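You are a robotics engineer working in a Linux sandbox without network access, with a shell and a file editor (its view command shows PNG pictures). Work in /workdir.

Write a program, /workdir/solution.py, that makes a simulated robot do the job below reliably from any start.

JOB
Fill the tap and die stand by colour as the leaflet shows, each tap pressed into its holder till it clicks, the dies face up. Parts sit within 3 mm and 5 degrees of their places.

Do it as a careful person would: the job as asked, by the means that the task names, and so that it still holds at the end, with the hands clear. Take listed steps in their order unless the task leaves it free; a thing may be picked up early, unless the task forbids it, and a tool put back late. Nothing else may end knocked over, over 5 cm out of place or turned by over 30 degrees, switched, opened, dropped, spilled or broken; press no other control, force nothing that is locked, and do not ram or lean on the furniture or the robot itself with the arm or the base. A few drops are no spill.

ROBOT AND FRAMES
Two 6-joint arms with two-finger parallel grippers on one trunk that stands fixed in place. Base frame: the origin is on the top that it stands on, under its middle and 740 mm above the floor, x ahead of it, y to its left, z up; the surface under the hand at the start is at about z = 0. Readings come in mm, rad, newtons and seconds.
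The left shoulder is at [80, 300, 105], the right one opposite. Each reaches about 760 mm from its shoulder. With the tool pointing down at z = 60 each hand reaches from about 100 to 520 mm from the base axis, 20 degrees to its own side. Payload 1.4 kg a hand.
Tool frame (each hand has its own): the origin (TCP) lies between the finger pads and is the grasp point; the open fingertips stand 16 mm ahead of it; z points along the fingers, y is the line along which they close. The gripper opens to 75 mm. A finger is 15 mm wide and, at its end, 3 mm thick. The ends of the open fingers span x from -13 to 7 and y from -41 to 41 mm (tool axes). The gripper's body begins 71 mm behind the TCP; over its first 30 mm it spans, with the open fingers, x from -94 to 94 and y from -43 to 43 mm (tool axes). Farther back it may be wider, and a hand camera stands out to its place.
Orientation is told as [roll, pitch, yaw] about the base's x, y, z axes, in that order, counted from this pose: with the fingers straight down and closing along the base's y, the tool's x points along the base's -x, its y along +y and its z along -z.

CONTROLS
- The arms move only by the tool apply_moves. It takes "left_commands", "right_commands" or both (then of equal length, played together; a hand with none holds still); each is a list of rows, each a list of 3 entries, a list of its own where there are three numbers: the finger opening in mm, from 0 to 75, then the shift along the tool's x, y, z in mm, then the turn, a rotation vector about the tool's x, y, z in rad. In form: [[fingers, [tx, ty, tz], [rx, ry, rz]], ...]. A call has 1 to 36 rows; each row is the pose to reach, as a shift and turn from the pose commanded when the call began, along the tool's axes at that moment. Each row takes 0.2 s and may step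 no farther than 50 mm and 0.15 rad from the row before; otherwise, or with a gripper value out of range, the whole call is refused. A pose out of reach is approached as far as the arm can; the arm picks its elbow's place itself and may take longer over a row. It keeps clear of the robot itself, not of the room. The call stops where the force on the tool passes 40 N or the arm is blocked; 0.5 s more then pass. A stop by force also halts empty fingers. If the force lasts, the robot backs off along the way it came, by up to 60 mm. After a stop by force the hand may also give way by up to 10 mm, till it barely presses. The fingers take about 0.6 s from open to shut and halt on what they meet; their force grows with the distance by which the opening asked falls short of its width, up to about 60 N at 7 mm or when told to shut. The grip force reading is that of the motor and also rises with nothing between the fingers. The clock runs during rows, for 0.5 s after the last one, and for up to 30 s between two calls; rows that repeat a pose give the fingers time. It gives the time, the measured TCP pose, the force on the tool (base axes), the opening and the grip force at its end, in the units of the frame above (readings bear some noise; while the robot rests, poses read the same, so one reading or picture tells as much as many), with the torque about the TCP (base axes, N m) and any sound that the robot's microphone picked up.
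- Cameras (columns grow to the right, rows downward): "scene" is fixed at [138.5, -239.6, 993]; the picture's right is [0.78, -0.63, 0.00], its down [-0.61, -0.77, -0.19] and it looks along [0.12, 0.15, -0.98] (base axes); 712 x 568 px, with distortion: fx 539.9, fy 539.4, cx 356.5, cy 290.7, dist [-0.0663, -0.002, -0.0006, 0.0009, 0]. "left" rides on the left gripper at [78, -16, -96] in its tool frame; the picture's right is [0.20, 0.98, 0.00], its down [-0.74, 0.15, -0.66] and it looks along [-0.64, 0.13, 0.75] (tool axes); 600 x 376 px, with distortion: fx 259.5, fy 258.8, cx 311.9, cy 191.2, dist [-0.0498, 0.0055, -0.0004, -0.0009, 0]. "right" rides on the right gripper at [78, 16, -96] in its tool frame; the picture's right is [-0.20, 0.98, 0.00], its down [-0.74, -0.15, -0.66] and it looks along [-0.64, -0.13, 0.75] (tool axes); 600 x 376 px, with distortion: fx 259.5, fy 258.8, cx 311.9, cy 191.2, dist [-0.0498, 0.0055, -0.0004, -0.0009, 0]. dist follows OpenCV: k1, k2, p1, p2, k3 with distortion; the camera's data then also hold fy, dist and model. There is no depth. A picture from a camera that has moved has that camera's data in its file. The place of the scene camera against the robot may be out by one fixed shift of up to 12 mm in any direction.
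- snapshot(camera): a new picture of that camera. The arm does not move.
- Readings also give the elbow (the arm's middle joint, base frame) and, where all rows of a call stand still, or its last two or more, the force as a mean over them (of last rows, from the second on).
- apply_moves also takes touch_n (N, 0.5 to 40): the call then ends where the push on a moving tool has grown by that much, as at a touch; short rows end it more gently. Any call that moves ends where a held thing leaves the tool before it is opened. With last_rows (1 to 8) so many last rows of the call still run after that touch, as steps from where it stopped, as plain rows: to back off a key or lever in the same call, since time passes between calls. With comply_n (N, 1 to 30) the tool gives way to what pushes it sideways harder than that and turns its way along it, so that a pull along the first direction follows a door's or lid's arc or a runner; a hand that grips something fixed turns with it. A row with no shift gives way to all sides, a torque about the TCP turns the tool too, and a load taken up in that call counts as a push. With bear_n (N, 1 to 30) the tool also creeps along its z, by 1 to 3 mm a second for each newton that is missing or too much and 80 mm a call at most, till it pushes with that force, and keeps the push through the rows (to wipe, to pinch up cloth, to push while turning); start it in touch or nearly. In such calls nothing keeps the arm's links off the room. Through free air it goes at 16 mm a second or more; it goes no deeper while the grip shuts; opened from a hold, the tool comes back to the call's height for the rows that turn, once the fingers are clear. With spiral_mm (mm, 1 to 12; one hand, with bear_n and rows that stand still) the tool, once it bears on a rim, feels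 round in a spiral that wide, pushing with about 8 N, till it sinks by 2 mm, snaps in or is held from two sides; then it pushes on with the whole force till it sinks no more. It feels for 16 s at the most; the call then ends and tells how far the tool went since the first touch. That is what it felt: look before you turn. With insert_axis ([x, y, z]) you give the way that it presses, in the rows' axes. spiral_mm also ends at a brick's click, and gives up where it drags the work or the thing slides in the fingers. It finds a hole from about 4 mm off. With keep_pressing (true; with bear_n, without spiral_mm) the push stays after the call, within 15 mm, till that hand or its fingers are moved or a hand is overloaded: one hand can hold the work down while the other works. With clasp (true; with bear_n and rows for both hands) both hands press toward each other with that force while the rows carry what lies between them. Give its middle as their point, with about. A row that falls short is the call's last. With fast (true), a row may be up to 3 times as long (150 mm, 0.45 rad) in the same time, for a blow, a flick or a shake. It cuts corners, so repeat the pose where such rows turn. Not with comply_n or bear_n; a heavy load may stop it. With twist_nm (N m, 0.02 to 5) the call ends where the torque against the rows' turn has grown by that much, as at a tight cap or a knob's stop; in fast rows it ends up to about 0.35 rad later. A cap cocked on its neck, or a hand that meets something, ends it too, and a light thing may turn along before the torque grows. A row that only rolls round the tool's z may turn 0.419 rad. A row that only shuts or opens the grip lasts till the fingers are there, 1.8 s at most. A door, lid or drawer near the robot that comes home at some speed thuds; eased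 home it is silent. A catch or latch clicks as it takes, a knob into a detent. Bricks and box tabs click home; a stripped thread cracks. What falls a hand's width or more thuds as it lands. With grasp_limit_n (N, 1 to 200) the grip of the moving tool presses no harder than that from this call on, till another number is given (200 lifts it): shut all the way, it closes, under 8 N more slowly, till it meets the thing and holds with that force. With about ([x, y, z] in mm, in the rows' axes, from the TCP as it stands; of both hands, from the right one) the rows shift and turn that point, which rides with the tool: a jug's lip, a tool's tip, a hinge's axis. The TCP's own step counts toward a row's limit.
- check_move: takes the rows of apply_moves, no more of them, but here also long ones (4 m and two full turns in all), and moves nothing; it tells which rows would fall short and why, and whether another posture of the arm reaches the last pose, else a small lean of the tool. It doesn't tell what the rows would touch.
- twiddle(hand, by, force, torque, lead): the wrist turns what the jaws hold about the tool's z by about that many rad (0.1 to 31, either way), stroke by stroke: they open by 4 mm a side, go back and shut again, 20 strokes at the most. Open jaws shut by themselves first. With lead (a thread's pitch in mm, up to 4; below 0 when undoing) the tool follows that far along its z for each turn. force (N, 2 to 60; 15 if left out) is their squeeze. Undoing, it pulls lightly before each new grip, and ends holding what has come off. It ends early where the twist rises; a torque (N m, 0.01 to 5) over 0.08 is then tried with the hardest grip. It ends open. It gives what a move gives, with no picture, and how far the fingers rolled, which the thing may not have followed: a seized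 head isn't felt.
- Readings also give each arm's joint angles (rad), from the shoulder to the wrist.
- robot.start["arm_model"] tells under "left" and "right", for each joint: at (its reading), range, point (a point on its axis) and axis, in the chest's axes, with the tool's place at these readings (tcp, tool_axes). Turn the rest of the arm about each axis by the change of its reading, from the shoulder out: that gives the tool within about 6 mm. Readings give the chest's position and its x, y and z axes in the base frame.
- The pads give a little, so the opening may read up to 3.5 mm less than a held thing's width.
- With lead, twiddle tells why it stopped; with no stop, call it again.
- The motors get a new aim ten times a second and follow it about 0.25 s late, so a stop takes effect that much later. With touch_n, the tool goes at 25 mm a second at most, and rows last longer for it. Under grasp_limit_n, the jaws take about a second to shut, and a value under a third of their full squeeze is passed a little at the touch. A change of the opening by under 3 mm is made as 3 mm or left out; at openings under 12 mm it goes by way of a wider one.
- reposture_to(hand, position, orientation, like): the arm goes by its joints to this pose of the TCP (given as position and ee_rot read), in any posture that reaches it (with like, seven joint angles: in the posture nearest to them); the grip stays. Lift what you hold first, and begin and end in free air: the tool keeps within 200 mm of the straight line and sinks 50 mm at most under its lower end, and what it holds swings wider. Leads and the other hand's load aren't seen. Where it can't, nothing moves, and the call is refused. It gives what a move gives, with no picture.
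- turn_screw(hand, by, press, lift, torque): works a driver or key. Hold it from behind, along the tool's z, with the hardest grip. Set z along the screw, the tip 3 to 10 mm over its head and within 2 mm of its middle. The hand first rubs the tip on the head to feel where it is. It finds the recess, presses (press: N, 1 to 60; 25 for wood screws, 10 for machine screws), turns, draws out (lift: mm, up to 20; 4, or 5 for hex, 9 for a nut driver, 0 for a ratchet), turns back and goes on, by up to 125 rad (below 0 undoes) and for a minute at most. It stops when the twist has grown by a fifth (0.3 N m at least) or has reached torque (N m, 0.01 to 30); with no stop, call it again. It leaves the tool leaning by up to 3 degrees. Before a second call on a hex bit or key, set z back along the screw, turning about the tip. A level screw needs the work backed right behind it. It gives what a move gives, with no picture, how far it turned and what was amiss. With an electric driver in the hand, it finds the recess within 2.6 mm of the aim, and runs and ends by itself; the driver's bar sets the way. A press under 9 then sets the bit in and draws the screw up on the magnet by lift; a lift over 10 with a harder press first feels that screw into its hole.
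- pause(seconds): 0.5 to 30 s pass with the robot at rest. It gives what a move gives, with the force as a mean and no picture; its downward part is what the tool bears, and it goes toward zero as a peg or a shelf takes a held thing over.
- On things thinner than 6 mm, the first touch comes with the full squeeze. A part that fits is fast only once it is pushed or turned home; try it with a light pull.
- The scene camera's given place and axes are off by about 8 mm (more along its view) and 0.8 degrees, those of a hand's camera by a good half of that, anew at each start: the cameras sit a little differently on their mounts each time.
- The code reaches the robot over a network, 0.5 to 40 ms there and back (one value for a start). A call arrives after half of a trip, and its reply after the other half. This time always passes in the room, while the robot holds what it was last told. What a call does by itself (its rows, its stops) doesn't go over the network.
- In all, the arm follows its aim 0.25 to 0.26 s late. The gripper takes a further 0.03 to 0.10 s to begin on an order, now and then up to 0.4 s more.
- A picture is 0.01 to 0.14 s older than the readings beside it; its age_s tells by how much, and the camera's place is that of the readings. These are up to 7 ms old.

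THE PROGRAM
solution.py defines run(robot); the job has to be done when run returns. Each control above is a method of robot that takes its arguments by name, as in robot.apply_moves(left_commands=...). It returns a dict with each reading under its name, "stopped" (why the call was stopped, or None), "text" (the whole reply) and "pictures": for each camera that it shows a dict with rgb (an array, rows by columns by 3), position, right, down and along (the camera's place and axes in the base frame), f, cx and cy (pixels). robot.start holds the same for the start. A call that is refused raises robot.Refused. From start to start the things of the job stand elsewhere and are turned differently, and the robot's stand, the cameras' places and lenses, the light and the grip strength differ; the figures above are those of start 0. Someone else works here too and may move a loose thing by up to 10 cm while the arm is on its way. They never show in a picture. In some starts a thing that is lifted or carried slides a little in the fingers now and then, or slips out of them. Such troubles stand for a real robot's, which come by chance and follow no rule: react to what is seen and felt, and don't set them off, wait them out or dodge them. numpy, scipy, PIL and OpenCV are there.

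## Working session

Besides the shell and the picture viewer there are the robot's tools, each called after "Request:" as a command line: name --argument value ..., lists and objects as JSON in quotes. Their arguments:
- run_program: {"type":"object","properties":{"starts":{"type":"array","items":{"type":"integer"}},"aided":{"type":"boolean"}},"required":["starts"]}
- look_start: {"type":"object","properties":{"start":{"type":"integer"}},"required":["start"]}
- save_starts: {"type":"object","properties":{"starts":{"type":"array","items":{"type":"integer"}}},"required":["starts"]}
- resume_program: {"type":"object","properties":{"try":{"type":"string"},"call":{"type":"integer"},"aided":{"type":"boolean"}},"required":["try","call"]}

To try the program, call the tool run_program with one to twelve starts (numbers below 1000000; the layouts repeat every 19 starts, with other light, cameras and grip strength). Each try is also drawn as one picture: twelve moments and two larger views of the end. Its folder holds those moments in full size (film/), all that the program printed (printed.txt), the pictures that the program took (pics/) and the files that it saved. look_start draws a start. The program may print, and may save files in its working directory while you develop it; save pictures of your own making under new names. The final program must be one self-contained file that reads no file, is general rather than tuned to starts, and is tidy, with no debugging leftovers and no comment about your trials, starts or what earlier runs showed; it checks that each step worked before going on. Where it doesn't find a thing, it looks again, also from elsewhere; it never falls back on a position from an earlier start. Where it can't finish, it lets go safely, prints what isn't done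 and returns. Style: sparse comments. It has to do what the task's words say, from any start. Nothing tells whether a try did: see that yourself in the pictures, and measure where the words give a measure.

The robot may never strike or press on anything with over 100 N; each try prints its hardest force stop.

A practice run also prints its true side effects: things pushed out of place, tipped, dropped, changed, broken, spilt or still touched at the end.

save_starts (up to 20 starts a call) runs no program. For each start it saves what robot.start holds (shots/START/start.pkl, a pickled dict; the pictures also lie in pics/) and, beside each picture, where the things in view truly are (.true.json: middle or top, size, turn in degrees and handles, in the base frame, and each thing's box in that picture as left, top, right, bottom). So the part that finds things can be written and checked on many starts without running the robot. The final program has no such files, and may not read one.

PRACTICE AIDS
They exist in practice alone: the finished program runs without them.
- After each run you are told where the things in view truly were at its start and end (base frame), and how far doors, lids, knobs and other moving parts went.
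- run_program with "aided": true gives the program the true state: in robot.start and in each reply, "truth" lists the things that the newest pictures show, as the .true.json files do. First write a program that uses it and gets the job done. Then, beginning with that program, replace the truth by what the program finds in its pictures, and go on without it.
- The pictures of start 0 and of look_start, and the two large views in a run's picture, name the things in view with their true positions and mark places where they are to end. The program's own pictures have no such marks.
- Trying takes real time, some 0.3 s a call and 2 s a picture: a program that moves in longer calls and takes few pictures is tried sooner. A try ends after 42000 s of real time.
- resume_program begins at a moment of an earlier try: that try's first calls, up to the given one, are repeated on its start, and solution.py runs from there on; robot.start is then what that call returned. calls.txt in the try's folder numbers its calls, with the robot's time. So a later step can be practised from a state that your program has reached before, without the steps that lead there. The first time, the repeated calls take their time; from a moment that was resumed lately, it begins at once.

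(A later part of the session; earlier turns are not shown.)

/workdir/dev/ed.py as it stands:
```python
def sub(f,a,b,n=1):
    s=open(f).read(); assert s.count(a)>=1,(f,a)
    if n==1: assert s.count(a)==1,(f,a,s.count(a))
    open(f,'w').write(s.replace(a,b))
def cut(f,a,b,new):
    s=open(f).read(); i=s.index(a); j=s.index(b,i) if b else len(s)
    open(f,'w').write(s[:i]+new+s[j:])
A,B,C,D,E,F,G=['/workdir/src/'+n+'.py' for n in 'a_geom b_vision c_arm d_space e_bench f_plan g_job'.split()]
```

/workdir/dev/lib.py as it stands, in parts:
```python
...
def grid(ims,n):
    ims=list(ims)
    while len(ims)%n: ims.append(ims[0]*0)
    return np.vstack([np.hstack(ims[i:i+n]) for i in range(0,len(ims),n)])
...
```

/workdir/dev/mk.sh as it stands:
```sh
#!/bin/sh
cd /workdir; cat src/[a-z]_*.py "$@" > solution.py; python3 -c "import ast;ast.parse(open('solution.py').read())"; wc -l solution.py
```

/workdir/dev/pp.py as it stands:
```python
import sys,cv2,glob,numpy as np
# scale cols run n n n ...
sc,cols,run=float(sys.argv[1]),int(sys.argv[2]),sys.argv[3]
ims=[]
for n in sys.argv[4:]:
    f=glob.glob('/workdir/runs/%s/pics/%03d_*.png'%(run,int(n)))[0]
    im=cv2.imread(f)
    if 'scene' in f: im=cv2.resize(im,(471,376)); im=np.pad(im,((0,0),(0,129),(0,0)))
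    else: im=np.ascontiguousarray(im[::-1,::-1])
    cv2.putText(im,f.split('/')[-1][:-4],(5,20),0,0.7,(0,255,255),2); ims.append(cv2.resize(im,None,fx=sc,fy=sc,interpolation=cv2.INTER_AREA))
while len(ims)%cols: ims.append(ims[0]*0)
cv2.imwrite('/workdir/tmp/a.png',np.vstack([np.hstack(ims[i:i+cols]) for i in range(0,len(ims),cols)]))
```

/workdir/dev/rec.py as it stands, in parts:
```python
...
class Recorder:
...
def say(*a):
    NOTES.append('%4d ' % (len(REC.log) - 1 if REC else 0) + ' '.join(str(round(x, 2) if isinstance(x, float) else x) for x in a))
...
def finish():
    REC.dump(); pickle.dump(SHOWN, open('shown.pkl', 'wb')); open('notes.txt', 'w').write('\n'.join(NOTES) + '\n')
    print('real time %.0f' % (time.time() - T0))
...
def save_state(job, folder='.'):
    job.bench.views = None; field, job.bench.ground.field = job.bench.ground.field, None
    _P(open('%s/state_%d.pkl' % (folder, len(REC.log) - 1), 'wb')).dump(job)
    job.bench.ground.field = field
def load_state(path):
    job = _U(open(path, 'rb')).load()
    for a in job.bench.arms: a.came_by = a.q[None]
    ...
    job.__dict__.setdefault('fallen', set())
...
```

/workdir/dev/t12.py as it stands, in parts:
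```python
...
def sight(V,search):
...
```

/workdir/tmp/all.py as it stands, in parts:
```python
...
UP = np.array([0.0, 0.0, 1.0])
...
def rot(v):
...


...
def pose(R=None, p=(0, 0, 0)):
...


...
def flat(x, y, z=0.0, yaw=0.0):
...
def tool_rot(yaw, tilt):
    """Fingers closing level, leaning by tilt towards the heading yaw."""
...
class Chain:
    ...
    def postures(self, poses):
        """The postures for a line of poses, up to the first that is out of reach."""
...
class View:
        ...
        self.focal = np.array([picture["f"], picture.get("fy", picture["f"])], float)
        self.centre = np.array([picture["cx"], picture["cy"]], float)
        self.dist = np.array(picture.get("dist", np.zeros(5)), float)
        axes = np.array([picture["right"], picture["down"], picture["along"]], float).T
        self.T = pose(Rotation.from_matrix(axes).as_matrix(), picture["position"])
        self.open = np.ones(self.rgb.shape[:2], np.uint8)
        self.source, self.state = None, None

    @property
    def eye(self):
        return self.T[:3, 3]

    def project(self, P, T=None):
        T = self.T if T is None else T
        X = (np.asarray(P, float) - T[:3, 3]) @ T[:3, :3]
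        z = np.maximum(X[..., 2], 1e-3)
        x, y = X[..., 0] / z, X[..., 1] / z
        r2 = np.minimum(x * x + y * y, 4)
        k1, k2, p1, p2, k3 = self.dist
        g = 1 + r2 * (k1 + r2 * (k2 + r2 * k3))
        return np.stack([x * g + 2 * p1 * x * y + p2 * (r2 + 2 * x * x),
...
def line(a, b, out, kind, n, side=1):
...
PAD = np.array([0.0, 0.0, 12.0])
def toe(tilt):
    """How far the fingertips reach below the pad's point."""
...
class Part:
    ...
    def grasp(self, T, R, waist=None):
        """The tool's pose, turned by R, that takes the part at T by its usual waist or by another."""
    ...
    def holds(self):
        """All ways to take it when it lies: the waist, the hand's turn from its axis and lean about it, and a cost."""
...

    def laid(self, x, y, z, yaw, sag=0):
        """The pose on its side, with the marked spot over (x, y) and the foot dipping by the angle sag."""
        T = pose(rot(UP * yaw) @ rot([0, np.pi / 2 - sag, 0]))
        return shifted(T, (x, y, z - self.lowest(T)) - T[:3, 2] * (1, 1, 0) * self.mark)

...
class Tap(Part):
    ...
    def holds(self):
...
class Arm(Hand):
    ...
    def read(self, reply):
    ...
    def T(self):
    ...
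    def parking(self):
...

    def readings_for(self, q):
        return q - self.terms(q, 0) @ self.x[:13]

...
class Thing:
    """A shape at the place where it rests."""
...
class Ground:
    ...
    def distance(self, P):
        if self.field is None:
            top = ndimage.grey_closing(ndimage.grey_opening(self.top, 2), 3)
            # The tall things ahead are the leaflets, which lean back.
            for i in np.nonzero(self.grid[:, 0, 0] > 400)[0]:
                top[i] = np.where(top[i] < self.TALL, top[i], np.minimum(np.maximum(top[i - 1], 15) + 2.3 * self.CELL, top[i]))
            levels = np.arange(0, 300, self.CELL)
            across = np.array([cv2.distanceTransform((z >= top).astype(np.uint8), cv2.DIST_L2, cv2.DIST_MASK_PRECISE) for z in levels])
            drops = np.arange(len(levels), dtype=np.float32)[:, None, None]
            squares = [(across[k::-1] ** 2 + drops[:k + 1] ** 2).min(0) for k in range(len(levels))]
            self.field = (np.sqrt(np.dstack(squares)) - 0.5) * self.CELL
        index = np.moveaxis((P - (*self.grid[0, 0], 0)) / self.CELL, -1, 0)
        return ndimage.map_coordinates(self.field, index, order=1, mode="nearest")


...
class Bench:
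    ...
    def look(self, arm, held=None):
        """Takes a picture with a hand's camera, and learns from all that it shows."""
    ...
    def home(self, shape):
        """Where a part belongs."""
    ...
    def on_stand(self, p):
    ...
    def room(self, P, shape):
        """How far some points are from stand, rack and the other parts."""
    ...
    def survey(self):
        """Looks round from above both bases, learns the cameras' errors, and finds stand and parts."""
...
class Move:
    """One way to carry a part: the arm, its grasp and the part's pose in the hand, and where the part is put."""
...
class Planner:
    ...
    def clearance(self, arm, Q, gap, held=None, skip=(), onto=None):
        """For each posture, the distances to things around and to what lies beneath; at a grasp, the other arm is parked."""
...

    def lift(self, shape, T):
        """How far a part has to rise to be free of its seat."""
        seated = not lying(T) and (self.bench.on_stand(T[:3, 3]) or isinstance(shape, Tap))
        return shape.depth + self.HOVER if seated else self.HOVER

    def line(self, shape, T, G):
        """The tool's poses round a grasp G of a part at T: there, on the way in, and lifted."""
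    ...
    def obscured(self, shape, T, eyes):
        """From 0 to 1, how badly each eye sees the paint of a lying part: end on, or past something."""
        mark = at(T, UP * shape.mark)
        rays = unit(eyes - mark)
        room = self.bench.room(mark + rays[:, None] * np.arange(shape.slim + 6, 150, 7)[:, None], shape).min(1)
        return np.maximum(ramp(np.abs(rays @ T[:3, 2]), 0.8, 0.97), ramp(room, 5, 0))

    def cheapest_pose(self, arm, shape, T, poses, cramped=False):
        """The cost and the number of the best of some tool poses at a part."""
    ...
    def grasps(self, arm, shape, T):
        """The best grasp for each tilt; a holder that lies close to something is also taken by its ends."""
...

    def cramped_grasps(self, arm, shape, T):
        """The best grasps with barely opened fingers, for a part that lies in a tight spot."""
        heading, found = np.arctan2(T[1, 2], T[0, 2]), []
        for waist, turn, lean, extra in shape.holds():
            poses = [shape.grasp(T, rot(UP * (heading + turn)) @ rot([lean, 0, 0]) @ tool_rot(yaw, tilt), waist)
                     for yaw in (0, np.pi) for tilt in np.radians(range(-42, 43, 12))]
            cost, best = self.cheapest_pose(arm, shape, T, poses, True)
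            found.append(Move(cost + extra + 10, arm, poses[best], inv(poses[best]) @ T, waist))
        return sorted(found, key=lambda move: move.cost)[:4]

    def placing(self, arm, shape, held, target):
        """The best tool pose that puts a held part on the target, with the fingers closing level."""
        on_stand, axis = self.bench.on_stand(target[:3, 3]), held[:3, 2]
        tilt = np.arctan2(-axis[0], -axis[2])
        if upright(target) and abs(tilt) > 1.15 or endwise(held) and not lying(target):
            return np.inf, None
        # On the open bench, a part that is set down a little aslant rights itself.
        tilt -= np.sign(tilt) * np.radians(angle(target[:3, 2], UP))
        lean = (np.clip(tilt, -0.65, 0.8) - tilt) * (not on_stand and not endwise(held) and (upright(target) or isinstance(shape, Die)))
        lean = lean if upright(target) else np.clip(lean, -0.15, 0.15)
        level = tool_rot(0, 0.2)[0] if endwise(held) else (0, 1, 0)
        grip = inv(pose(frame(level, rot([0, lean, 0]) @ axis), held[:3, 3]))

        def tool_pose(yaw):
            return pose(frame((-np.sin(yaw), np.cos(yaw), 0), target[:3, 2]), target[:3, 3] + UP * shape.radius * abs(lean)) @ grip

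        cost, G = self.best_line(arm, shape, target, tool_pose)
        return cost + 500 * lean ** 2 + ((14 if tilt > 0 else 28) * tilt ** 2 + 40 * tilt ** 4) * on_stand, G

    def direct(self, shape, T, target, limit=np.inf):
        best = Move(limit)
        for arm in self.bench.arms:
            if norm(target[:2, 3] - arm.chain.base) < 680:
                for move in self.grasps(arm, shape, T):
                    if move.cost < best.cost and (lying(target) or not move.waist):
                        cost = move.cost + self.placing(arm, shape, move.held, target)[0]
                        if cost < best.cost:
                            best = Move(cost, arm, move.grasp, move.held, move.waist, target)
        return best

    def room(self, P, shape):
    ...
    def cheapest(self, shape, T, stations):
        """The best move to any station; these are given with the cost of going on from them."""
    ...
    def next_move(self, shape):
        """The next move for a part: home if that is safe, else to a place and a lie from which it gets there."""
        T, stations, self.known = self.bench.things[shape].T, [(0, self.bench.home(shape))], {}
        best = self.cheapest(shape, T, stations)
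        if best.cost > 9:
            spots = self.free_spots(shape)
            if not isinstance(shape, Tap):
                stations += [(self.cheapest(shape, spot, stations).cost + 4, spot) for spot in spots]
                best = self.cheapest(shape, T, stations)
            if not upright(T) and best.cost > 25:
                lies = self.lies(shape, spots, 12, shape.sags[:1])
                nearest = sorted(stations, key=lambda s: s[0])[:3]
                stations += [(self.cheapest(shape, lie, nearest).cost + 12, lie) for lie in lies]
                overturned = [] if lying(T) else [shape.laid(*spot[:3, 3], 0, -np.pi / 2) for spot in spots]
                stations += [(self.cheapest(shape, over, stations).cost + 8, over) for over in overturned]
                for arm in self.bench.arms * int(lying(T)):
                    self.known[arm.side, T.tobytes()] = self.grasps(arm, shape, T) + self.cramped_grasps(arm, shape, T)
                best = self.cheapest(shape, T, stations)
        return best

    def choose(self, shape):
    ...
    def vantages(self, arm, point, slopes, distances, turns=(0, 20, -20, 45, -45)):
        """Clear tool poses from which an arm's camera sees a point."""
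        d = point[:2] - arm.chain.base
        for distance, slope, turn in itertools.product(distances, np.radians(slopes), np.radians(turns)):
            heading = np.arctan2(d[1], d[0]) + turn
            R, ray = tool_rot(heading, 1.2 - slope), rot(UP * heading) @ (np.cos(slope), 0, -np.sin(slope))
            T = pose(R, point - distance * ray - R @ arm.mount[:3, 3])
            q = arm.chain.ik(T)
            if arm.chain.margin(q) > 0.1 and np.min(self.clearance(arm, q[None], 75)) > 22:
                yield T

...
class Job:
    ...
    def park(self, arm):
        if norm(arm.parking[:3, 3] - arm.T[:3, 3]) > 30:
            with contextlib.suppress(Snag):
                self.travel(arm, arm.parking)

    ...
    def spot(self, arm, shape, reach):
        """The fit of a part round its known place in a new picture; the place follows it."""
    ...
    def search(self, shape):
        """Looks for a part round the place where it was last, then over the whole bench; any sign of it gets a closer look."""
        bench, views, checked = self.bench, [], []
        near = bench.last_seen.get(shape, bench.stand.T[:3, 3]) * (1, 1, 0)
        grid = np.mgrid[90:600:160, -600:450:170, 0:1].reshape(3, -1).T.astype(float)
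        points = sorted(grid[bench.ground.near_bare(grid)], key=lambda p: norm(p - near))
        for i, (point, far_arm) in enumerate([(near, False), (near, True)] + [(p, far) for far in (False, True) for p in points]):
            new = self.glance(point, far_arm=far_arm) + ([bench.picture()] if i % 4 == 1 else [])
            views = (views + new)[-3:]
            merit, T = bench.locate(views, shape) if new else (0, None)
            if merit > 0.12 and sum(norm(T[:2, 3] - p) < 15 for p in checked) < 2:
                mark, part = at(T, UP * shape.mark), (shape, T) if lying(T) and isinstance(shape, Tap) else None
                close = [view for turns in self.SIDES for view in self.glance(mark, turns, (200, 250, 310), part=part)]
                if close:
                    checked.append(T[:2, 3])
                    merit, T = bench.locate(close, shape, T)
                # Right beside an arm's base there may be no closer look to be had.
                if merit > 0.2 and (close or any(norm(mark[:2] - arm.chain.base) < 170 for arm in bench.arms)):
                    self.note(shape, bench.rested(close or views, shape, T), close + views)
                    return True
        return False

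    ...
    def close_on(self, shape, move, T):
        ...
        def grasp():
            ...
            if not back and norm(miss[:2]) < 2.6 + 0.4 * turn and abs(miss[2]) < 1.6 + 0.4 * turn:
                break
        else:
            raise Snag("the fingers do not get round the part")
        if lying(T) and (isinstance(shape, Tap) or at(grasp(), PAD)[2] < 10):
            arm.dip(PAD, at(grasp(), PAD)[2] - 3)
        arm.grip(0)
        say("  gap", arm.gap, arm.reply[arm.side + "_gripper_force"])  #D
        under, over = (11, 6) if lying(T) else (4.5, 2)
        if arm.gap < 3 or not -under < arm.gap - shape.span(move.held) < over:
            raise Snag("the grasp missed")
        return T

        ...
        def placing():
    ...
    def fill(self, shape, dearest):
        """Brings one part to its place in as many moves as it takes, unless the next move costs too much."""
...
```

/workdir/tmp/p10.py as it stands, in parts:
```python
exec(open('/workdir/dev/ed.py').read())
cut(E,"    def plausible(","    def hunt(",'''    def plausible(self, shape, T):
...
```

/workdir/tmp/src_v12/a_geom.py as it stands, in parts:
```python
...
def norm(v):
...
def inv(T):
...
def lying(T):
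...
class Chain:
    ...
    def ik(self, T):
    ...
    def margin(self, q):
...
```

View /workdir/tmp/a.png

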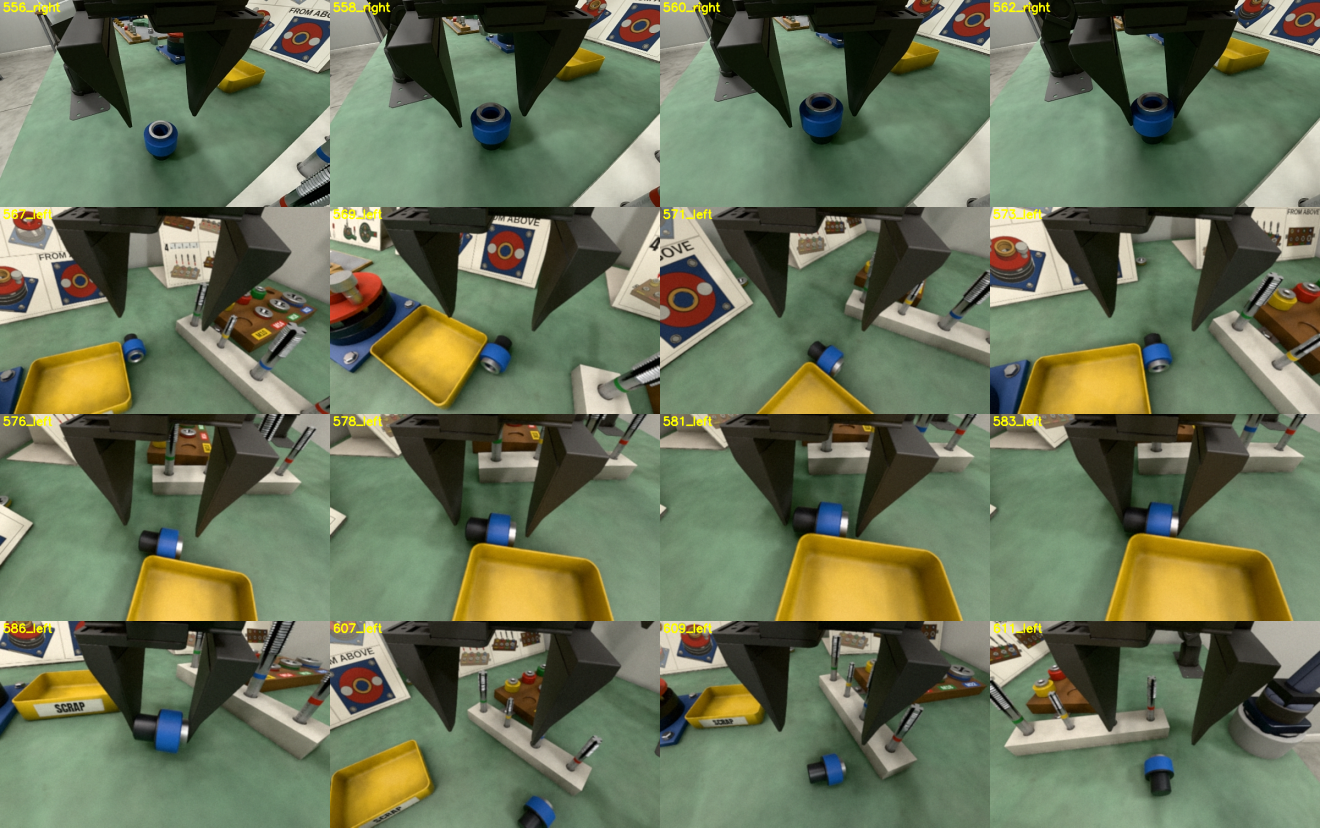

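```bash
cd /workdir && export OMP_NUM_THREADS=1 OPENBLAS_NUM_THREADS=1 && python3 - <<'E'
exec(open('dev/ed.py').read())
sub(D,'''            for i in np.nonzero(self.grid[:, 0, 0] > 400)[0]:
                top[i] = np.where(top[i] < self.TALL, top[i], np.minimum(np.maximum(top[i - 1], 15) + 2.3 * self.CELL, top[i]))
''','''            tall = ndimage.binary_dilation(top >= self.TALL, np.ones((9, 9)))
            for i in np.nonzero(self.grid[:, 0, 0] > 400)[0]:
                top[i] = np.where(tall[i], np.minimum(np.maximum(top[i - 1], 15) + 2.3 * self.CELL, top[i]), top[i])
''')
E
python3 dev/t101.py 054_start467 | tail -9; python3 dev/t101.py 054_start473 640 89 | tail -9
cat > dev/t104.py <<'E'
exec(open('/workdir/dev/lib.py').read())
run=sys.argv[1]
job=load_state(sorted(glob.glob(f'/workdir/runs/{run}/state_*.pkl'))[0]); b=job.bench; pl=job.planner
s=b.shapes[0]; T=flat(float(sys.argv[2]),float(sys.argv[3]))
for o in b.shapes[1:4]: b.things[o]=Thing(o,b.home(o))
for arm in b.arms:
    d=T[:2,3]-arm.chain.base; h=np.arctan2(d[1],d[0])
    for lean in (-0.5,-0.35,-0.17,0,0.17,0.35,0.5):
      for tilt in (40,48,56):
        row=[]
        for yaw in np.radians(range(-48,49,8)):
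            R=rot(UP*(h+yaw))@rot([lean,0,0])@tool_rot(0,np.radians(tilt))
            drag=abs(lean)>0.2 or tilt>50
            G=pose(R,T[:3,3]+UP*(s.height+toe(np.radians(tilt)))-R@PAD) if drag else s.grasp(T,R,s.mark); line=pl.line(s,T,G); P=arm.chain.postures(line)
            if len(P)<len(line): row.append('   .  '); continue
            m=min(map(arm.chain.margin,P))
            c=np.array(pl.clearance(arm,np.array(P),0 if drag else 40,None,[s],'table')).min(1)
            row.append('%s%2d/%-2d'%('m' if m<0.06 else ' ',np.clip(c[0],-9,99),np.clip(c[1],-9,99)))
        if any(r.strip()!='.' for r in row): print(arm.side[0],'%5.2f'%lean,tilt,' '.join(row))
E
python3 dev/t104.py 054_start473 640 89
```

```text
left [ 60. 300.] 563.9125007358857
0    .      .      .      .      .      .      .      .      .      .      .      .      .      .      .      .      .  
10    .      .      .      .      .      .      .      .      .      .      .      .      .      .      .      .      .  
20    .      .      .      .      .      .      .      .      .      .      .      .      .      .      .      .      .  
30    .      .      .      .    -9/19  -9/19  -8/19  -3/19  -2/19  -4/19  -9/19  -9/19  -9/19    .      .      .      .  
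40    .      .      .    -9/18  -9/18  -9/18  -8/18  -3/18   0/18   0/18   2/18  -2/18  -9/18  -1/18    .      .      .  
48    .      .      .    -9/4   -9/4   -9/4   -9/4   -5/4    0/4    4/4    7/4   -9/4   -9/4   -9/4     .      .      .  
56    .      .      .    -9/-9  -9/-9  -9/-9  -9/-9  -9/-9   0/-9   5/-9   7/-9  -9/-9  -9/-9  -9/-9    .      .      .  
64    .      .      .    -9/-9  -9/-9  -9/-9  -9/-9  -9/-9  -1/-9   5/-9   7/-9  -9/-9  -9/-9  -9/-9    .      .      .  
left [ 60.  300.1] 617.2221723172297
0    .      .      .      .      .      .      .      .      .      .      .      .      .      .      .      .      .  
10    .      .      .      .      .      .      .      .      .      .      .      .      .      .      .      .      .  
20    .      .      .      .      .      .      .      .      .      .      .      .      .      .      .      .      .  
30    .      .      .      .      .      .      .      .      .      .      .      .      .      .      .      .      .  
40    .      .      .      .      .      .    -9/18  -9/18  -9/18  -9/18  -9/18    .      .      .      .      .      .  
48    .      .      .      .    -9/4   -9/4   -9/4   -9/4   -9/4   -9/4   -9/4   -9/4   -9/4     .      .      .      .  
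56    .      .      .      .    -9/-9  -9/-9  -9/-9  -9/-9  -9/-9  -9/-9  -9/-9  -9/-9  -5/-9    .      .      .      .  
64    .      .      .    -9/-9  -9/-9  -9/-9  -9/-9  -9/-9  -9/-9  -9/-9  -9/-9  -6/-9   3/-9  10/-9    .      .      .  
r -0.50 48    .      .      .      .      .      .      .      .    -6/2   -1/2   -6/2   -9/2   -9/2 
r -0.50 56    .      .      .      .      .      .    -8/-9  -2/-9   2/-9   3/-9  -9/-9  -9/-9  -9/-9
r -0.35 56    .      .      .      .      .      .    -9/-9  -3/-9   3/-9   5/-9  -9/-9  -9/-9    .  
r -0.17 56    .      .      .      .      .    -3/-9   1/-9   6/-9  11/-9   6/-9    .      .      .  
r  0.00 56    .      .      .      .    -2/-7   2/-7   7/-7  13/-7  16/-7    .      .      .      .  
r  0.17 56    .      .      .    11/-4  15/-4  18/-4  22/-4  15/-4    .      .      .      .      .  
r  0.35 56    .     3/-1  12/-1  21/-1  27/-1  20/-1  14/-1   3/-1    .      .      .      .      .  
r  0.50 48   7/18  15/18  20/18  11/18   9/18    .      .      .      .      .      .      .      .  
r  0.50 56   3/1   11/1   20/1   17/1    8/1    2/1    0/1     .      .      .      .      .      .  
l -0.50 40    .      .      .      .      .    -9/25  -9/25  -9/25  -9/25  -9/25  -9/25  -9/25  -9/25
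l -0.50 48    .      .      .    -9/18  -9/18  -9/18  -9/18  -9/18  -9/18  -9/18  -9/18  -9/18  -9/18
l -0.50 56    .      .    -9/1   -9/1   -9/1   -9/1   -9/1   -9/1   -9/1   -9/1   -9/1   -9/1   -9/1 
l -0.35 40    .      .      .      .      .    -9/25  -9/25  -9/25  -9/25  -9/25  -9/25  -9/25  -9/25
l -0.35 48    .      .      .    -9/17  -9/17  -9/17  -9/17  -9/17  -9/17  -9/17  -9/17  -9/17  -9/17
l -0.35 56    .      .    -9/-1  -9/-1  -9/-1  -9/-1  -9/-1  -9/-1  -9/-1  -9/-1  -9/-1  -9/-1  -9/-1
l -0.17 40    .      .      .      .    -9/16  -9/16  -9/16  -9/16  -9/16  -9/16  -9/16  -9/16  -9/16
l -0.17 48    .      .    -9/9   -9/9   -9/9   -9/9   -9/9   -9/9   -9/9   -9/9   -9/9   -9/9   -9/9 
l -0.17 56    .    -9/-4  -9/-4  -9/-4  -9/-4  -9/-4  -9/-4  -9/-4  -9/-4  -9/-4  -9/-4  -7/-4  -2/-4
l  0.00 40    .      .    -9/18  -9/18  -9/18  -9/18  -9/18  -9/18  -9/18  -9/18  -9/18    .      .  
l  0.00 48  -9/4   -9/4   -9/4   -9/4   -9/4   -9/4   -9/4   -9/4   -9/4   -9/4   -9/4   -9/4   -9/4 
l  0.00 56  -9/-7  -9/-7  -9/-7  -9/-7  -9/-7  -9/-7  -9/-7  -9/-7  -9/-7  -9/-7  -5/-7   0/-7   4/-7
l  0.17 40  -9/16  -9/16  -9/16  -9/16  -9/16  -9/16  -9/16  -9/16  -3/16    .      .      .      .  
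l  0.17 48  -9/3   -9/3   -9/3   -9/3   -9/3   -9/3   -9/3   -9/3   -5/3    1/3    7/3     .      .  
l  0.17 56  -9/-9  -9/-9  -9/-9  -9/-9  -9/-9  -9/-9  -9/-9  -9/-9  -2/-9   6/-9  12/-9  16/-9    .  
l  0.35 40  -9/24  -9/24  -9/24  -9/24  -9/24  -9/24  -3/24   2/24    .      .      .      .      .  
l  0.35 48  -9/5   -9/5   -9/5   -9/5   -9/5   -9/5   -7/5    0/5    7/5   15/5     .      .      .  
l  0.35 56  -9/-9  -9/-9  -9/-9  -9/-9  -9/-9  -9/-9  -9/-9  -2/-9   5/-9  14/-9  23/-9    .      .  
l  0.50 40  -9/19  -9/19  -9/19  -9/19  -6/19   0/19   6/19  13/19    .      .      .      .      .  
l  0.50 48  -9/2   -9/2   -9/2   -9/2   -9/2   -5/2    1/2    9/2   17/2   18/2     .      .      .  
l  0.50 56  -9/-9  -9/-9  -9/-9  -9/-9  -9/-9  -9/-9  -2/-9   5/-9  14/-9  22/-9  15/-9    .      .  
```

```bash
cd /workdir && export OMP_NUM_THREADS=1 OPENBLAS_NUM_THREADS=1 && python3 - <<'E'
exec(open('dev/ed.py').read())
sub(B,'''    def laid(self, x, y, z, yaw, sag=0):''','''    def standing_holds(self):
        """The same for a part that stands; the turn counts from the line to the arm's base."""
        leans = np.linspace(-1, 1, 5) * min((self.height - 4) / (2 * self.radius + 8), 0.2)
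        return [(self.mark, turn, lean, 150 * lean ** 2) for turn in np.radians(range(-70, 71, 7)) for lean in leans]

    def laid(self, x, y, z, yaw, sag=0):''')
cut(F,'    def cramped_grasps(','    def placing(','''    def cramped_grasps(self, arm, shape, T):
        """The best grasps with barely opened fingers, for a part in a tight spot."""
        way, found = T[:2, 2] if lying(T) else T[:2, 3] - arm.chain.base, []
        for waist, turn, lean, extra in shape.holds() if lying(T) else shape.standing_holds():
            poses = [shape.grasp(T, rot(UP * (np.arctan2(way[1], way[0]) + turn)) @ rot([lean, 0, 0]) @ tool_rot(yaw, tilt), waist)
                     for yaw in (0, np.pi)[:1 + lying(T)] for tilt in np.radians([-42, -30, -18, -6, 6, 18, 28, 36, 42, 46, 49])]
            cost, best = self.cheapest_pose(arm, shape, T, poses, True)
            found.append(Move(cost + extra + 10, arm, poses[best], inv(poses[best]) @ T, waist))
        return sorted(found, key=lambda move: move.cost)[:4]

''')
sub(F,'''        best = Move(limit)
        for arm in self.bench.arms:
            if norm(target[:2, 3] - arm.chain.base) < 680:
                for move in self.grasps(arm, shape, T):
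                    if move.cost < best.cost and (lying(target) or not move.waist):''','''        best = Move(limit)
        # A cramped grasp only serves to bring a part into the open.
        casual = lying(target) or not lying(T) and not self.bench.on_stand(target[:3, 3])
        for arm in self.bench.arms:
            if norm(target[:2, 3] - arm.chain.base) < 680:
                for move in self.grasps(arm, shape, T):
                    if move.cost < best.cost and (casual or not move.waist):''')
sub(F,'''                stations += [(self.cheapest(shape, over, stations).cost + 8, over) for over in overturned]
                for arm in self.bench.arms * int(lying(T)):
                    self.known[arm.side, T.tobytes()] = self.grasps(arm, shape, T) + self.cramped_grasps(arm, shape, T)
                best = self.cheapest(shape, T, stations)
''','''                stations += [(self.cheapest(shape, over, stations).cost + 8, over) for over in overturned]
            if best.cost > 25:
                for arm in self.bench.arms * (not self.sunk(shape, T)):
                    self.known[arm.side, T.tobytes()] = self.grasps(arm, shape, T) + self.cramped_grasps(arm, shape, T)
                best = self.cheapest(shape, T, stations)
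''')
sub(F,'''    def lift(self, shape, T):
        """How far a part has to rise to be free of its seat."""
        seated = not lying(T) and (self.bench.on_stand(T[:3, 3]) or isinstance(shape, Tap))
        return shape.depth + self.HOVER if seated else self.HOVER
''','''    def sunk(self, shape, T):
        return not lying(T) and (self.bench.on_stand(T[:3, 3]) or isinstance(shape, Tap))

    def lift(self, shape, T):
        """How far a part has to rise to be free of its seat."""
        return self.HOVER + shape.depth * self.sunk(shape, T)
''')
sub(F,'''        """From 0 to 1, how badly each eye sees the paint of a lying part: end on, or past something."""''','''        """From 0 to 1, how badly each eye sees the paint of a part: end on, or past something."""''')
sub(F,'''            q = arm.chain.ik(T)
            if arm.chain.margin(q) > 0.1 and np.min(self.clearance(arm, q[None], 75)) > 22:''','''            q, sight = arm.chain.ik(T), self.bench.ground.distance(point - np.arange(90, distance, 10)[:, None] * ray)
            if arm.chain.margin(q) > 0.1 and sight.min() > 0 and np.min(self.clearance(arm, q[None], 75)) > 22:''')
sub(G,"under, over = (11, 6) if lying(T) else (4.5, 2)","under, over = (11, 6) if lying(T) or move.waist else (4.5, 2)")
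sub(G,'''        bench, views, checked = self.bench, [], []
''','''        bench, checked = self.bench, []
        views = [bench.look(arm) for arm in bench.arms if not arm.parked]
''')
sub(G,'''        if norm(arm.parking[:3, 3] - arm.T[:3, 3]) > 30:
''','''        if not arm.parked:
''')
sub(C,'''    def readings_for(self, q):''','''    @property
    def parked(self):
        return norm(self.parking[:3, 3] - self.T[:3, 3]) < 30

    def readings_for(self, q):''')
sub(G,'''                # Right beside an arm's base there may be no closer look to be had.
                if merit > 0.2 and (close or any(norm(mark[:2] - arm.chain.base) < 170 for arm in bench.arms)):''','''                # Where no closer look is to be had it takes more to be sure, unless an arm's base hides much of the part.
                if merit > (0.2 if close or any(norm(mark[:2] - arm.chain.base) < 170 for arm in bench.arms) else 0.42):''')
E
grep -n "def lying" -A12 src/*.py; grep -n "def postures" -B32 -A14 src/a_geom.py
cat > dev/t105.py <<'E'
exec(open('/workdir/dev/lib.py').read())
run=sys.argv[1]; k=int(sys.argv[2]); x0,x1,y0,y1,st=map(int,sys.argv[3:8])
job=load_state(sorted(glob.glob(f'/workdir/runs/{run}/state_*.pkl'),key=lambda f:int(f.split('_')[-1][:-4]))[0]); b=job.bench; pl=job.planner
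s=b.shapes[k]
for o in b.shapes[:4 if k<4 else 8]:
    if o is not s: b.things[o]=Thing(o,b.home(o))
t=time.time()
print('    ',' '.join('%7d'%y for y in range(y1,y0-1,-st)))
for x in range(x1,x0-1,-st):
    row=[]
    for y in range(y1,y0-1,-st):
        T=flat(x,y); P=np.array([[x,y,5.]])
        if min(b.ground.distance(P)[0],b.room(P,s)[0])<s.radius+8: row.append('   #   '); continue
        pl.known={}
        n=min([m.cost for a in b.arms for m in pl.grasps(a,s,T)],default=np.inf)
        c=min([m.cost for a in b.arms for m in pl.cramped_grasps(a,s,T)],default=np.inf) if n>20 else np.nan
        row.append('%3s/%-3s'%tuple('-' if np.isinf(v) else '' if np.isnan(v) else int(v) for v in (n,c)))
    print(x,' '.join(row),flush=True)
print(time.time()-t)
E
(python3 dev/t105.py 054_start467 0 540 720 10 130 15 > tmp/o1.txt &  python3 dev/t105.py 054_start473 0 540 720 -50 130 15 > tmp/o2.txt; wait; cat tmp/o1.txt tmp/o2.txt)
```

```text
src/a_geom.py:104:def lying(T):
src/a_geom.py-105-    return abs(T[2, 2]) <= 0.7
src/a_geom.py-106-
src/a_geom.py-107-
src/a_geom.py-108-def endwise(held):
src/a_geom.py-109-    """Whether the fingers close along a part's axis, given its pose in the tool's frame."""
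src/a_geom.py-110-    return abs(held[1, 2]) > 0.7
src/a_geom.py-111-
src/a_geom.py-112-
src/a_geom.py-113-JOINTS = [0, 1, 3, 4, 5, 6]
src/a_geom.py-114-
src/a_geom.py-115-
src/a_geom.py-116-class Chain:
146-            K, M = cross(np.eye(3), a), np.tile(np.eye(4), (len(Q), 1, 1))
147-            M[:, :3, :3] += np.sin(turn)[:, None, None] * K + (1 - np.cos(turn))[:, None, None] * (K @ K)
148-            M[:, :3, 3] = p - M[:, :3, :3] @ p
149-            T = T @ M
150-            out.append(T)
151-        return out
152-
153-    def fk(self, q):
154-        return self.links(q)[0]
155-
156-    def jacobian(self, q, point=(0, 0, 0)):
157-        T, points, axes = self.links(q)
158-        return np.vstack([cross(axes, at(T, point) - points).T, axes.T])
159-
160-    def ik(self, T):
161-        T = inv(self.lean) @ T
162-        R, P = T[:3, :3], self.point
163-        W = T[:3, 3] - R @ (self.tool[:3, 3] - self.wrist)
164-        heading = np.arctan2(W[1] - self.base[1], W[0] - self.base[0])
165-        R = rot(-UP * heading) @ R
166-        pitch = np.arctan2(R[0, 2], R[2, 2]) % (2 * np.pi)
167-        swing, roll = -np.arcsin(np.clip(R[1, 2], -1, 1)), np.arctan2(R[1, 0], R[1, 1])
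168-        upper, fore, hand = (complex(d[2], d[0]) for d in (P[2] - P[1], P[3] - P[2], self.wrist - P[3]))
169-        goal = complex(W[2] - P[1, 2], np.hypot(*(W[:2] - self.base)) - P[1, 0] + P[0, 0]) - hand * np.exp(1j * pitch)
170-        c = (abs(goal) ** 2 - abs(upper) ** 2 - abs(fore) ** 2) / (2 * abs(upper) * abs(fore))
171-        if abs(c) > 1:
172-            return None
173-        elbow = np.arccos(c) - np.angle(fore / upper)
174-        shoulder = np.angle(goal / (upper + fore * np.exp(1j * elbow)))
175-        return self.ZERO + np.array([heading * self.axis[0, 2], shoulder, elbow, pitch - shoulder - elbow,
176-                                     swing * self.axis[4, 0], roll * self.axis[5, 2]])
177-
178:    def postures(self, poses):
179-        """The postures for a line of poses, up to the first that is out of reach."""
180-        return list(itertools.takewhile(lambda q: q is not None, map(self.ik, poses)))
181-
182-    def margin(self, q):
183-        return -1.0 if q is None else min((q - self.limits[:, 0]).min(), (self.limits[:, 1] - q).min())
184-
185-    def weight(self, q):
186-        """Rough gravity torque on each joint, N m."""
187-        T, points, axes = self.links(q)
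188-        masses = ((1, 1.2, points[1:3].mean(0)), (2, 1.0, points[2:4].mean(0)), (3, 0.45, points[4]),
189-                  (5, 0.9, at(T, (-35, 0, -100))))
190-        lever = np.array([sum(m * (p - points[j]) for last, m, p in masses if last >= j) for j in range(6)])
191-        return -9.81e-3 * (lever[:, 1] * axes[:, 0] - lever[:, 0] * axes[:, 1])
         130     115     100      85      70      55      40      25      10
720    #       #       #      -/-     -/-     -/-      #       #       #   
705    #       #       #      -/-     -/-     -/-      #       #       #   
690    #       #       #      -/-     -/-     -/-      #       #       #   
675    #       #       #      -/-     -/-     -/-      #       #       #   
660    #       #       #      -/-     -/-     -/-      #       #       #   
645    #       #       #      -/-     -/-     -/-      #       #       #   
630    #       #       #      -/-     -/50    -/-      #       #       #   
615    #       #       #      -/48    -/44    -/40     #       #       #   
600    #       #       #      -/28   20/21    -/28     #       #       #   
585    #       #       #     27/20    7/      9/       #       #       #   
570    #       #       #     19/      3/      1/       #       #       #   
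555    #       #       #      5/      1/      1/      1/      2/     15/   
540   1/      1/      1/      1/      1/      1/      2/      4/      4/   
37.06170129776001
         130     115     100      85      70      55      40      25      10      -5     -20     -35     -50
720    #       #       #      -/-     -/-     -/-     -/-     -/-     -/-     -/-      #       #       #   
705    #       #       #      -/-     -/-     -/-     -/-     -/-     -/-     -/-      #       #       #   
690    #       #       #      -/-     -/43    -/36    -/28    -/29    -/-     -/-      #       #       #   
675    #       #       #      -/-    21/24   20/18   20/18   20/19    -/28    -/29     #       #       #   
660    #       #       #      -/44   24/22    4/      4/      5/     20/17    -/23     #       #       #   
645    #       #       #      -/26   23/18    4/      3/      4/     20/17    -/23     #       #       #   
630    #       #       #      -/26   22/15    3/      2/      5/      8/     20/27     #       #       #   
615    #       #       #     23/24   20/14    2/      2/      3/      4/      5/       #       #       #   
600    #       #       #     12/      4/      2/      1/      2/      2/      4/       #       #       #   
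585    #       #       #      4/      3/      1/      1/      1/      1/      3/       #       #       #   
570    #       #       #      3/      2/      1/      1/      1/      1/      2/       #       #       #   
555    #       #      3/      2/      1/      1/      1/      1/      1/      1/      1/       #       #   
540    #      2/      2/      1/      1/      1/      1/      1/      1/      1/      1/      2/      1/   
50.66718316078186
```

```bash
cd /workdir && export OMP_NUM_THREADS=1 OPENBLAS_NUM_THREADS=1 && (python3 dev/t105.py 054_start467 5 480 660 -500 -280 20 > tmp/o1.txt &  python3 dev/t105.py 054_start467 3 0 560 -20 260 35 > tmp/o2.txt; wait; cat tmp/o1.txt tmp/o2.txt)
```

```text
        -280    -300    -320    -340    -360    -380    -400    -420    -440    -460    -480    -500
660    #       #       #       #       #       #       #       #       #      -/-      #       #   
640    #       #       #       #       #       #       #       #       #      -/-      #       #   
620    #       #       #       #       #       #       #       #       #      -/-      #       #   
600    #       #       #       #       #       #       #       #       #      -/-      #       #   
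580    #       #       #       #       #       #       #       #      -/-     -/-      #       #   
560    #       #       #       #       #       #       #       #      -/-      #       #       #   
540    #       #       #       #       #       #       #       #       #       #       #       #   
520   1/       #       #       #       #       #       #     23/22     #       #       #       #   
500   0/      0/      0/      0/      0/      0/      0/      3/       #       #       #       #   
480   0/      0/      0/      0/      0/      0/      0/      2/      6/       #       #       #   
16.718091011047363
         260     225     190     155     120      85      50      15     -20
560    #       #       #       #       #       #      2/       #       #   
525   2/      4/      1/      1/      1/      2/      8/       #       #   
490   0/      0/      0/      0/      0/      2/       #       #       #   
455    #       #       #      0/      0/      2/       #       #       #   
420    #       #       #       #      1/      3/       #       #       #   
385    #       #       #       #       #      3/       #       #       #   
350    #       #       #       #       #      3/       #       #       #   
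315    #       #       #       #       #      2/       #       #       #   
280    #       #       #       #      0/      0/       #       #       #   
245   2/      1/      1/      0/      0/      0/       #       #       #   
210   1/      1/      0/      0/      0/      0/      0/       #       #   
175   1/      0/      0/      0/      0/      0/      0/      0/      0/   
140   6/      1/      0/      0/      0/      0/      0/      0/      0/   
105    #       #       #      0/      0/      0/      1/      4/      3/   
70    #       #       #      1/      0/      2/      3/       #       #   
35    #       #       #      3/      2/      6/       #       #       #   
0    #       #       #      3/      3/       #       #       #       #   
36.270384550094604
```

```bash
cd /workdir && for r in 479 475 481 482; do echo $r; ls runs/053_start$r/pics | grep png | sed 's/.png//; s/_left/L/; s/_right/R/; s/_scene/S/' | sort -n | awk '$1+0>48' | tr '\n' ' '; echo; done; tail -5 runs/053_start479/calls.txt; ls runs/053_start479/film
```

```text
479
052L 054L 062L 066L 068L 072L 078L 084L 091L 096R 098R 101R 103R 107R 109R 112R 118R 121R 123R 125R 127R 131R 138R 142R 149R 153L 155L 158L 161L 164L 175R 177R 179R 181R 184R 189R 195R 197R 199R 201R 204R 207R 213R 215R 225R 228R 230R 234R 236R 239R 247R 249R 258R 263R 265R 269R 271R 274R 281R 287R 289R 298R 303R 305R 307R 309R 312R 321R 323R 325R 327R 330R 336R 338R 347R 350L 353L 355L 357L 364L 365R 372L 373R 377L 378R 384L 385R 387L 388R 398L 402R 404R 408R 410R 414R 415L 421R 422L 429R 430L 444R 446R 449R 451R 453R 457R 458L 465R 466L 471R 472L 488R 490R 492R 494R 496R 501R 502L 507R 508L 510R 511L 522R 524R 527R 529R 533R 535R 537R 539R 541R 543R 545R 547R 551R 552L 560R 561L 565R 566L 581R 583R 585R 
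475
053L 055L 061L 063L 067L 080R 082R 085R 087R 091R 097R 102R 108R 114R 122R 127L 130L 135L 137L 141L 146L 151L 158L 161L 163L 165L 167L 172L 174L 176L 178L 181L 183L 185L 189R 191R 194R 196R 200R 207R 209R 216R 219L 221L 224L 228R 230R 232R 234R 238R 247L 249L 252L 256L 258L 262L 264L 267L 277L 279L 281L 283L 286L 298R 300R 302R 304R 307R 316R 318R 320R 322R 324R 326R 328R 331R 338R 345R 348R 350R 356R 358R 361R 366R 370R 380R 382R 384R 389R 391R 394R 400R 402R 412R 416R 418R 422R 424R 427R 429R 439R 441R 443R 445R 447R 450R 454R 456R 465R 467R 470R 472R 474R 478R 479L 483R 484L 491R 492L 499R 500L 503R 504L 506R 507L 515R 516L 518R 519L 521R 522L 536R 538R 540R 543R 545R 550R 551L 553R 554L 568R 570R 572R 574R 576R 581R 582L 584R 585L 588R 589L 594R 595L 608R 610R 612R 614R 616R 621R 622L 624R 625L 628R 629L 635R 636L 651R 653R 655R 
481
052R 055R 057R 060R 062R 065R 067R 070R 072R 077R 080R 082R 084R 087R 089R 091R 096R 098R 100R 103R 107R 110R 112R 114R 117R 119R 121R 123R 126R 129R 131R 135R 140R 146R 151R 153R 155R 157R 162R 167R 169R 175R 178R 180R 183R 185R 188R 197R 199R 201R 203R 207R 211R 217R 220R 222R 224R 229R 231R 233R 235R 238R 251L 253L 259L 266L 268L 271L 282R 284R 286R 288R 290R 292R 294R 298R 302R 308R 310R 312R 314R 316R 319R 321R 323R 325R 328R 334R 337R 347R 349R 351R 355R 359R 361R 364R 367R 377R 380R 382R 389R 391R 394R 398R 408R 410R 412R 415R 417R 420R 424R 427R 436R 439R 441R 443R 445R 449R 450L 453R 454L 456R 457L 461R 462L 480R 482R 484R 486R 488R 491R 497R 500R 515R 517R 519R 521R 523R 526R 532R 535R 549R 551R 553R 555R 557R 560R 566R 569R 583R 585R 587R 
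482
052L 054L 057L 059L 063L 067L 070L 077L 080L 082L 084L 086L 092L 100L 103L 110L 117R 119R 123R 125R 128R 133R 136R 142R 145R 147R 150L 151S 154R 157R 159R 161R 164R 166R 169R 171R 174R 177R 183R 195L 197L 208L 210L 212L 214L 220L 231R 233R 235R 237R 241R 243R 246R 252R 254R 256R 258R 260R 264R 267R 271R 280R 282R 285R 287R 289R 292R 294R 296R 305R 309R 312R 314R 316R 319R 324R 330R 333R 343R 345R 347R 349R 351R 354R 357R 360R 370R 372R 374R 378R 380R 384R 385L 390R 391L 405R 407R 409R 411R 413R 418R 419L 424R 425L 429R 430L 433R 434L 449R 451R 453R 455R 457R 461R 462L 466R 467L 482R 484R 486R 489R 491R 495R 496L 499R 500L 504R 505L 518R 520R 522R 
540 756.1 s apply_moves
541 756.1 s snapshot
542 759.7 s apply_moves
543 759.8 s snapshot
544 762.4 s apply_moves
00_0s.png
01_18s.png
02_47s.png
03_96s.png
04_125s.png
05_188s.png
06_238s.png
07_335s.png
08_419s.png
09_524s.png
10_724s.png
11_762s.png
```

```bash
cd /workdir && python3 dev/pp.py 0.55 4 053_start479 357 364 365 377 387 388 398 402 410 415 430 444 511 522 524 527 529 533 535 537 539 545 566 585
```

```text
(no output)
```

View /workdir/tmp/a.png

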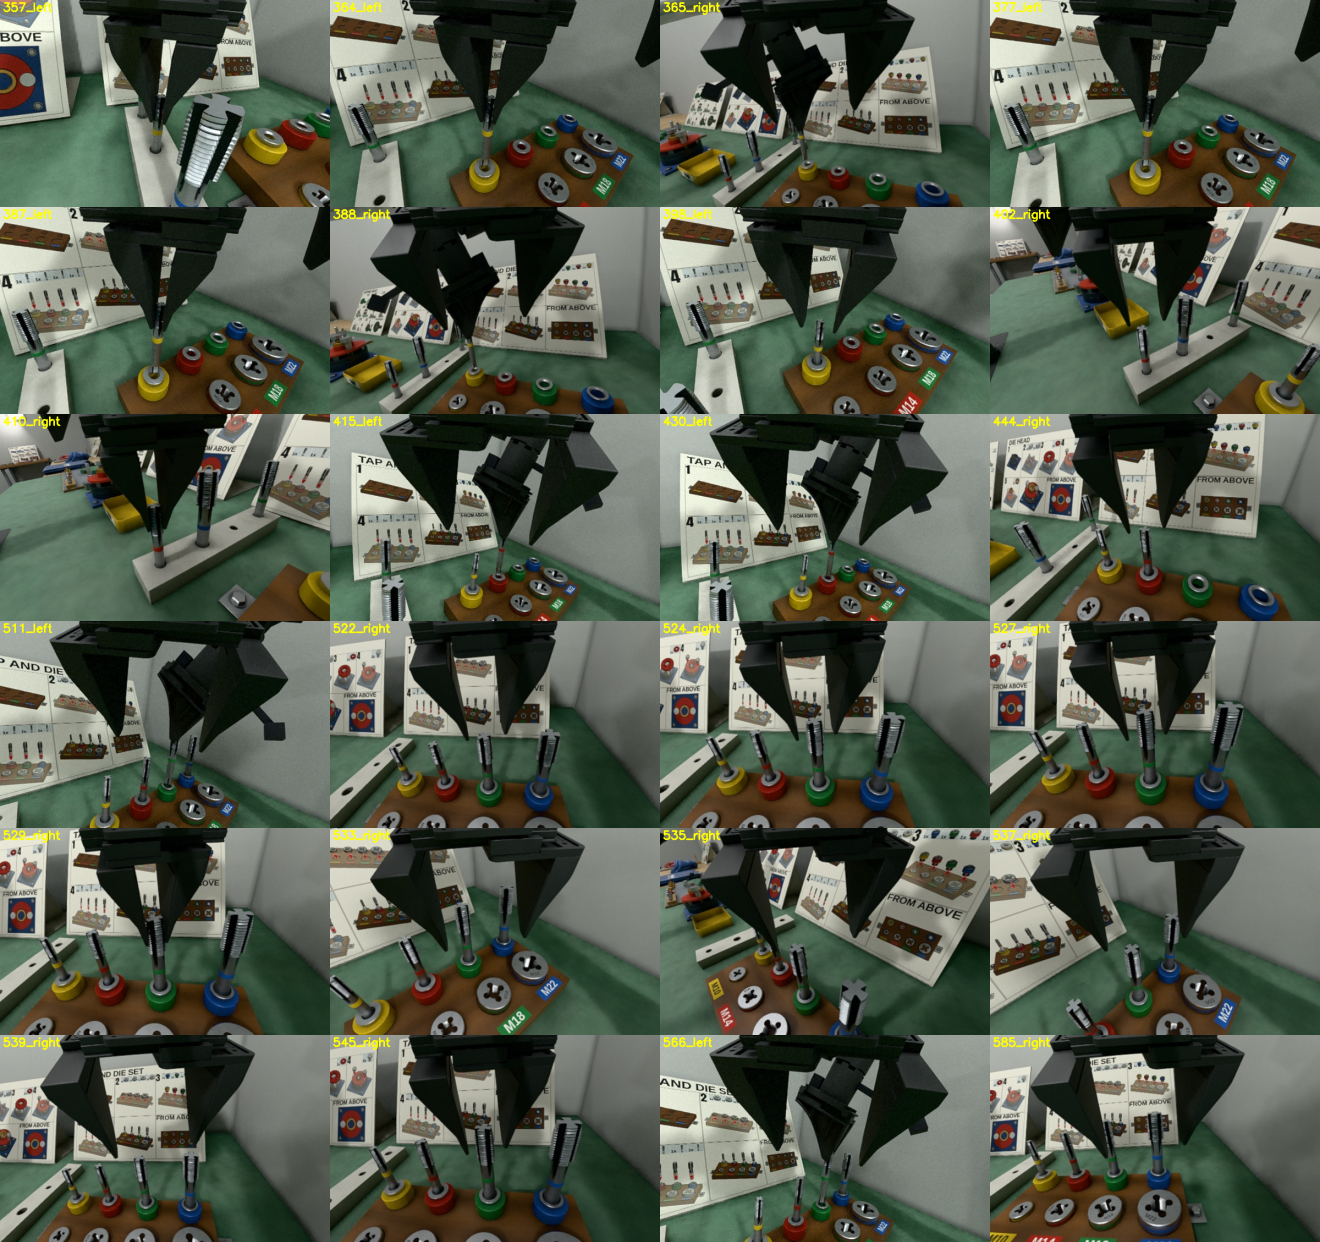

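```bash
cd /workdir && cat > dev/e22.py <<'E'


def run(robot):
    global REC
    REC = Recorder(robot)
    try:
        job = Job(REC); job.bench.survey(); save_state(job)
        for dearest in (12, np.inf, np.inf):
            for s in job.bench.shapes[:4]:
                if s not in job.done: save_state(job); job.fill(s, dearest)
        job.finish()
    except Exception: say(traceback.format_exc()); print(traceback.format_exc()[-400:])
    finish()
E
sh dev/mk.sh dev/rec.py dev/e22.py
```

```text
2438 solution.py
```

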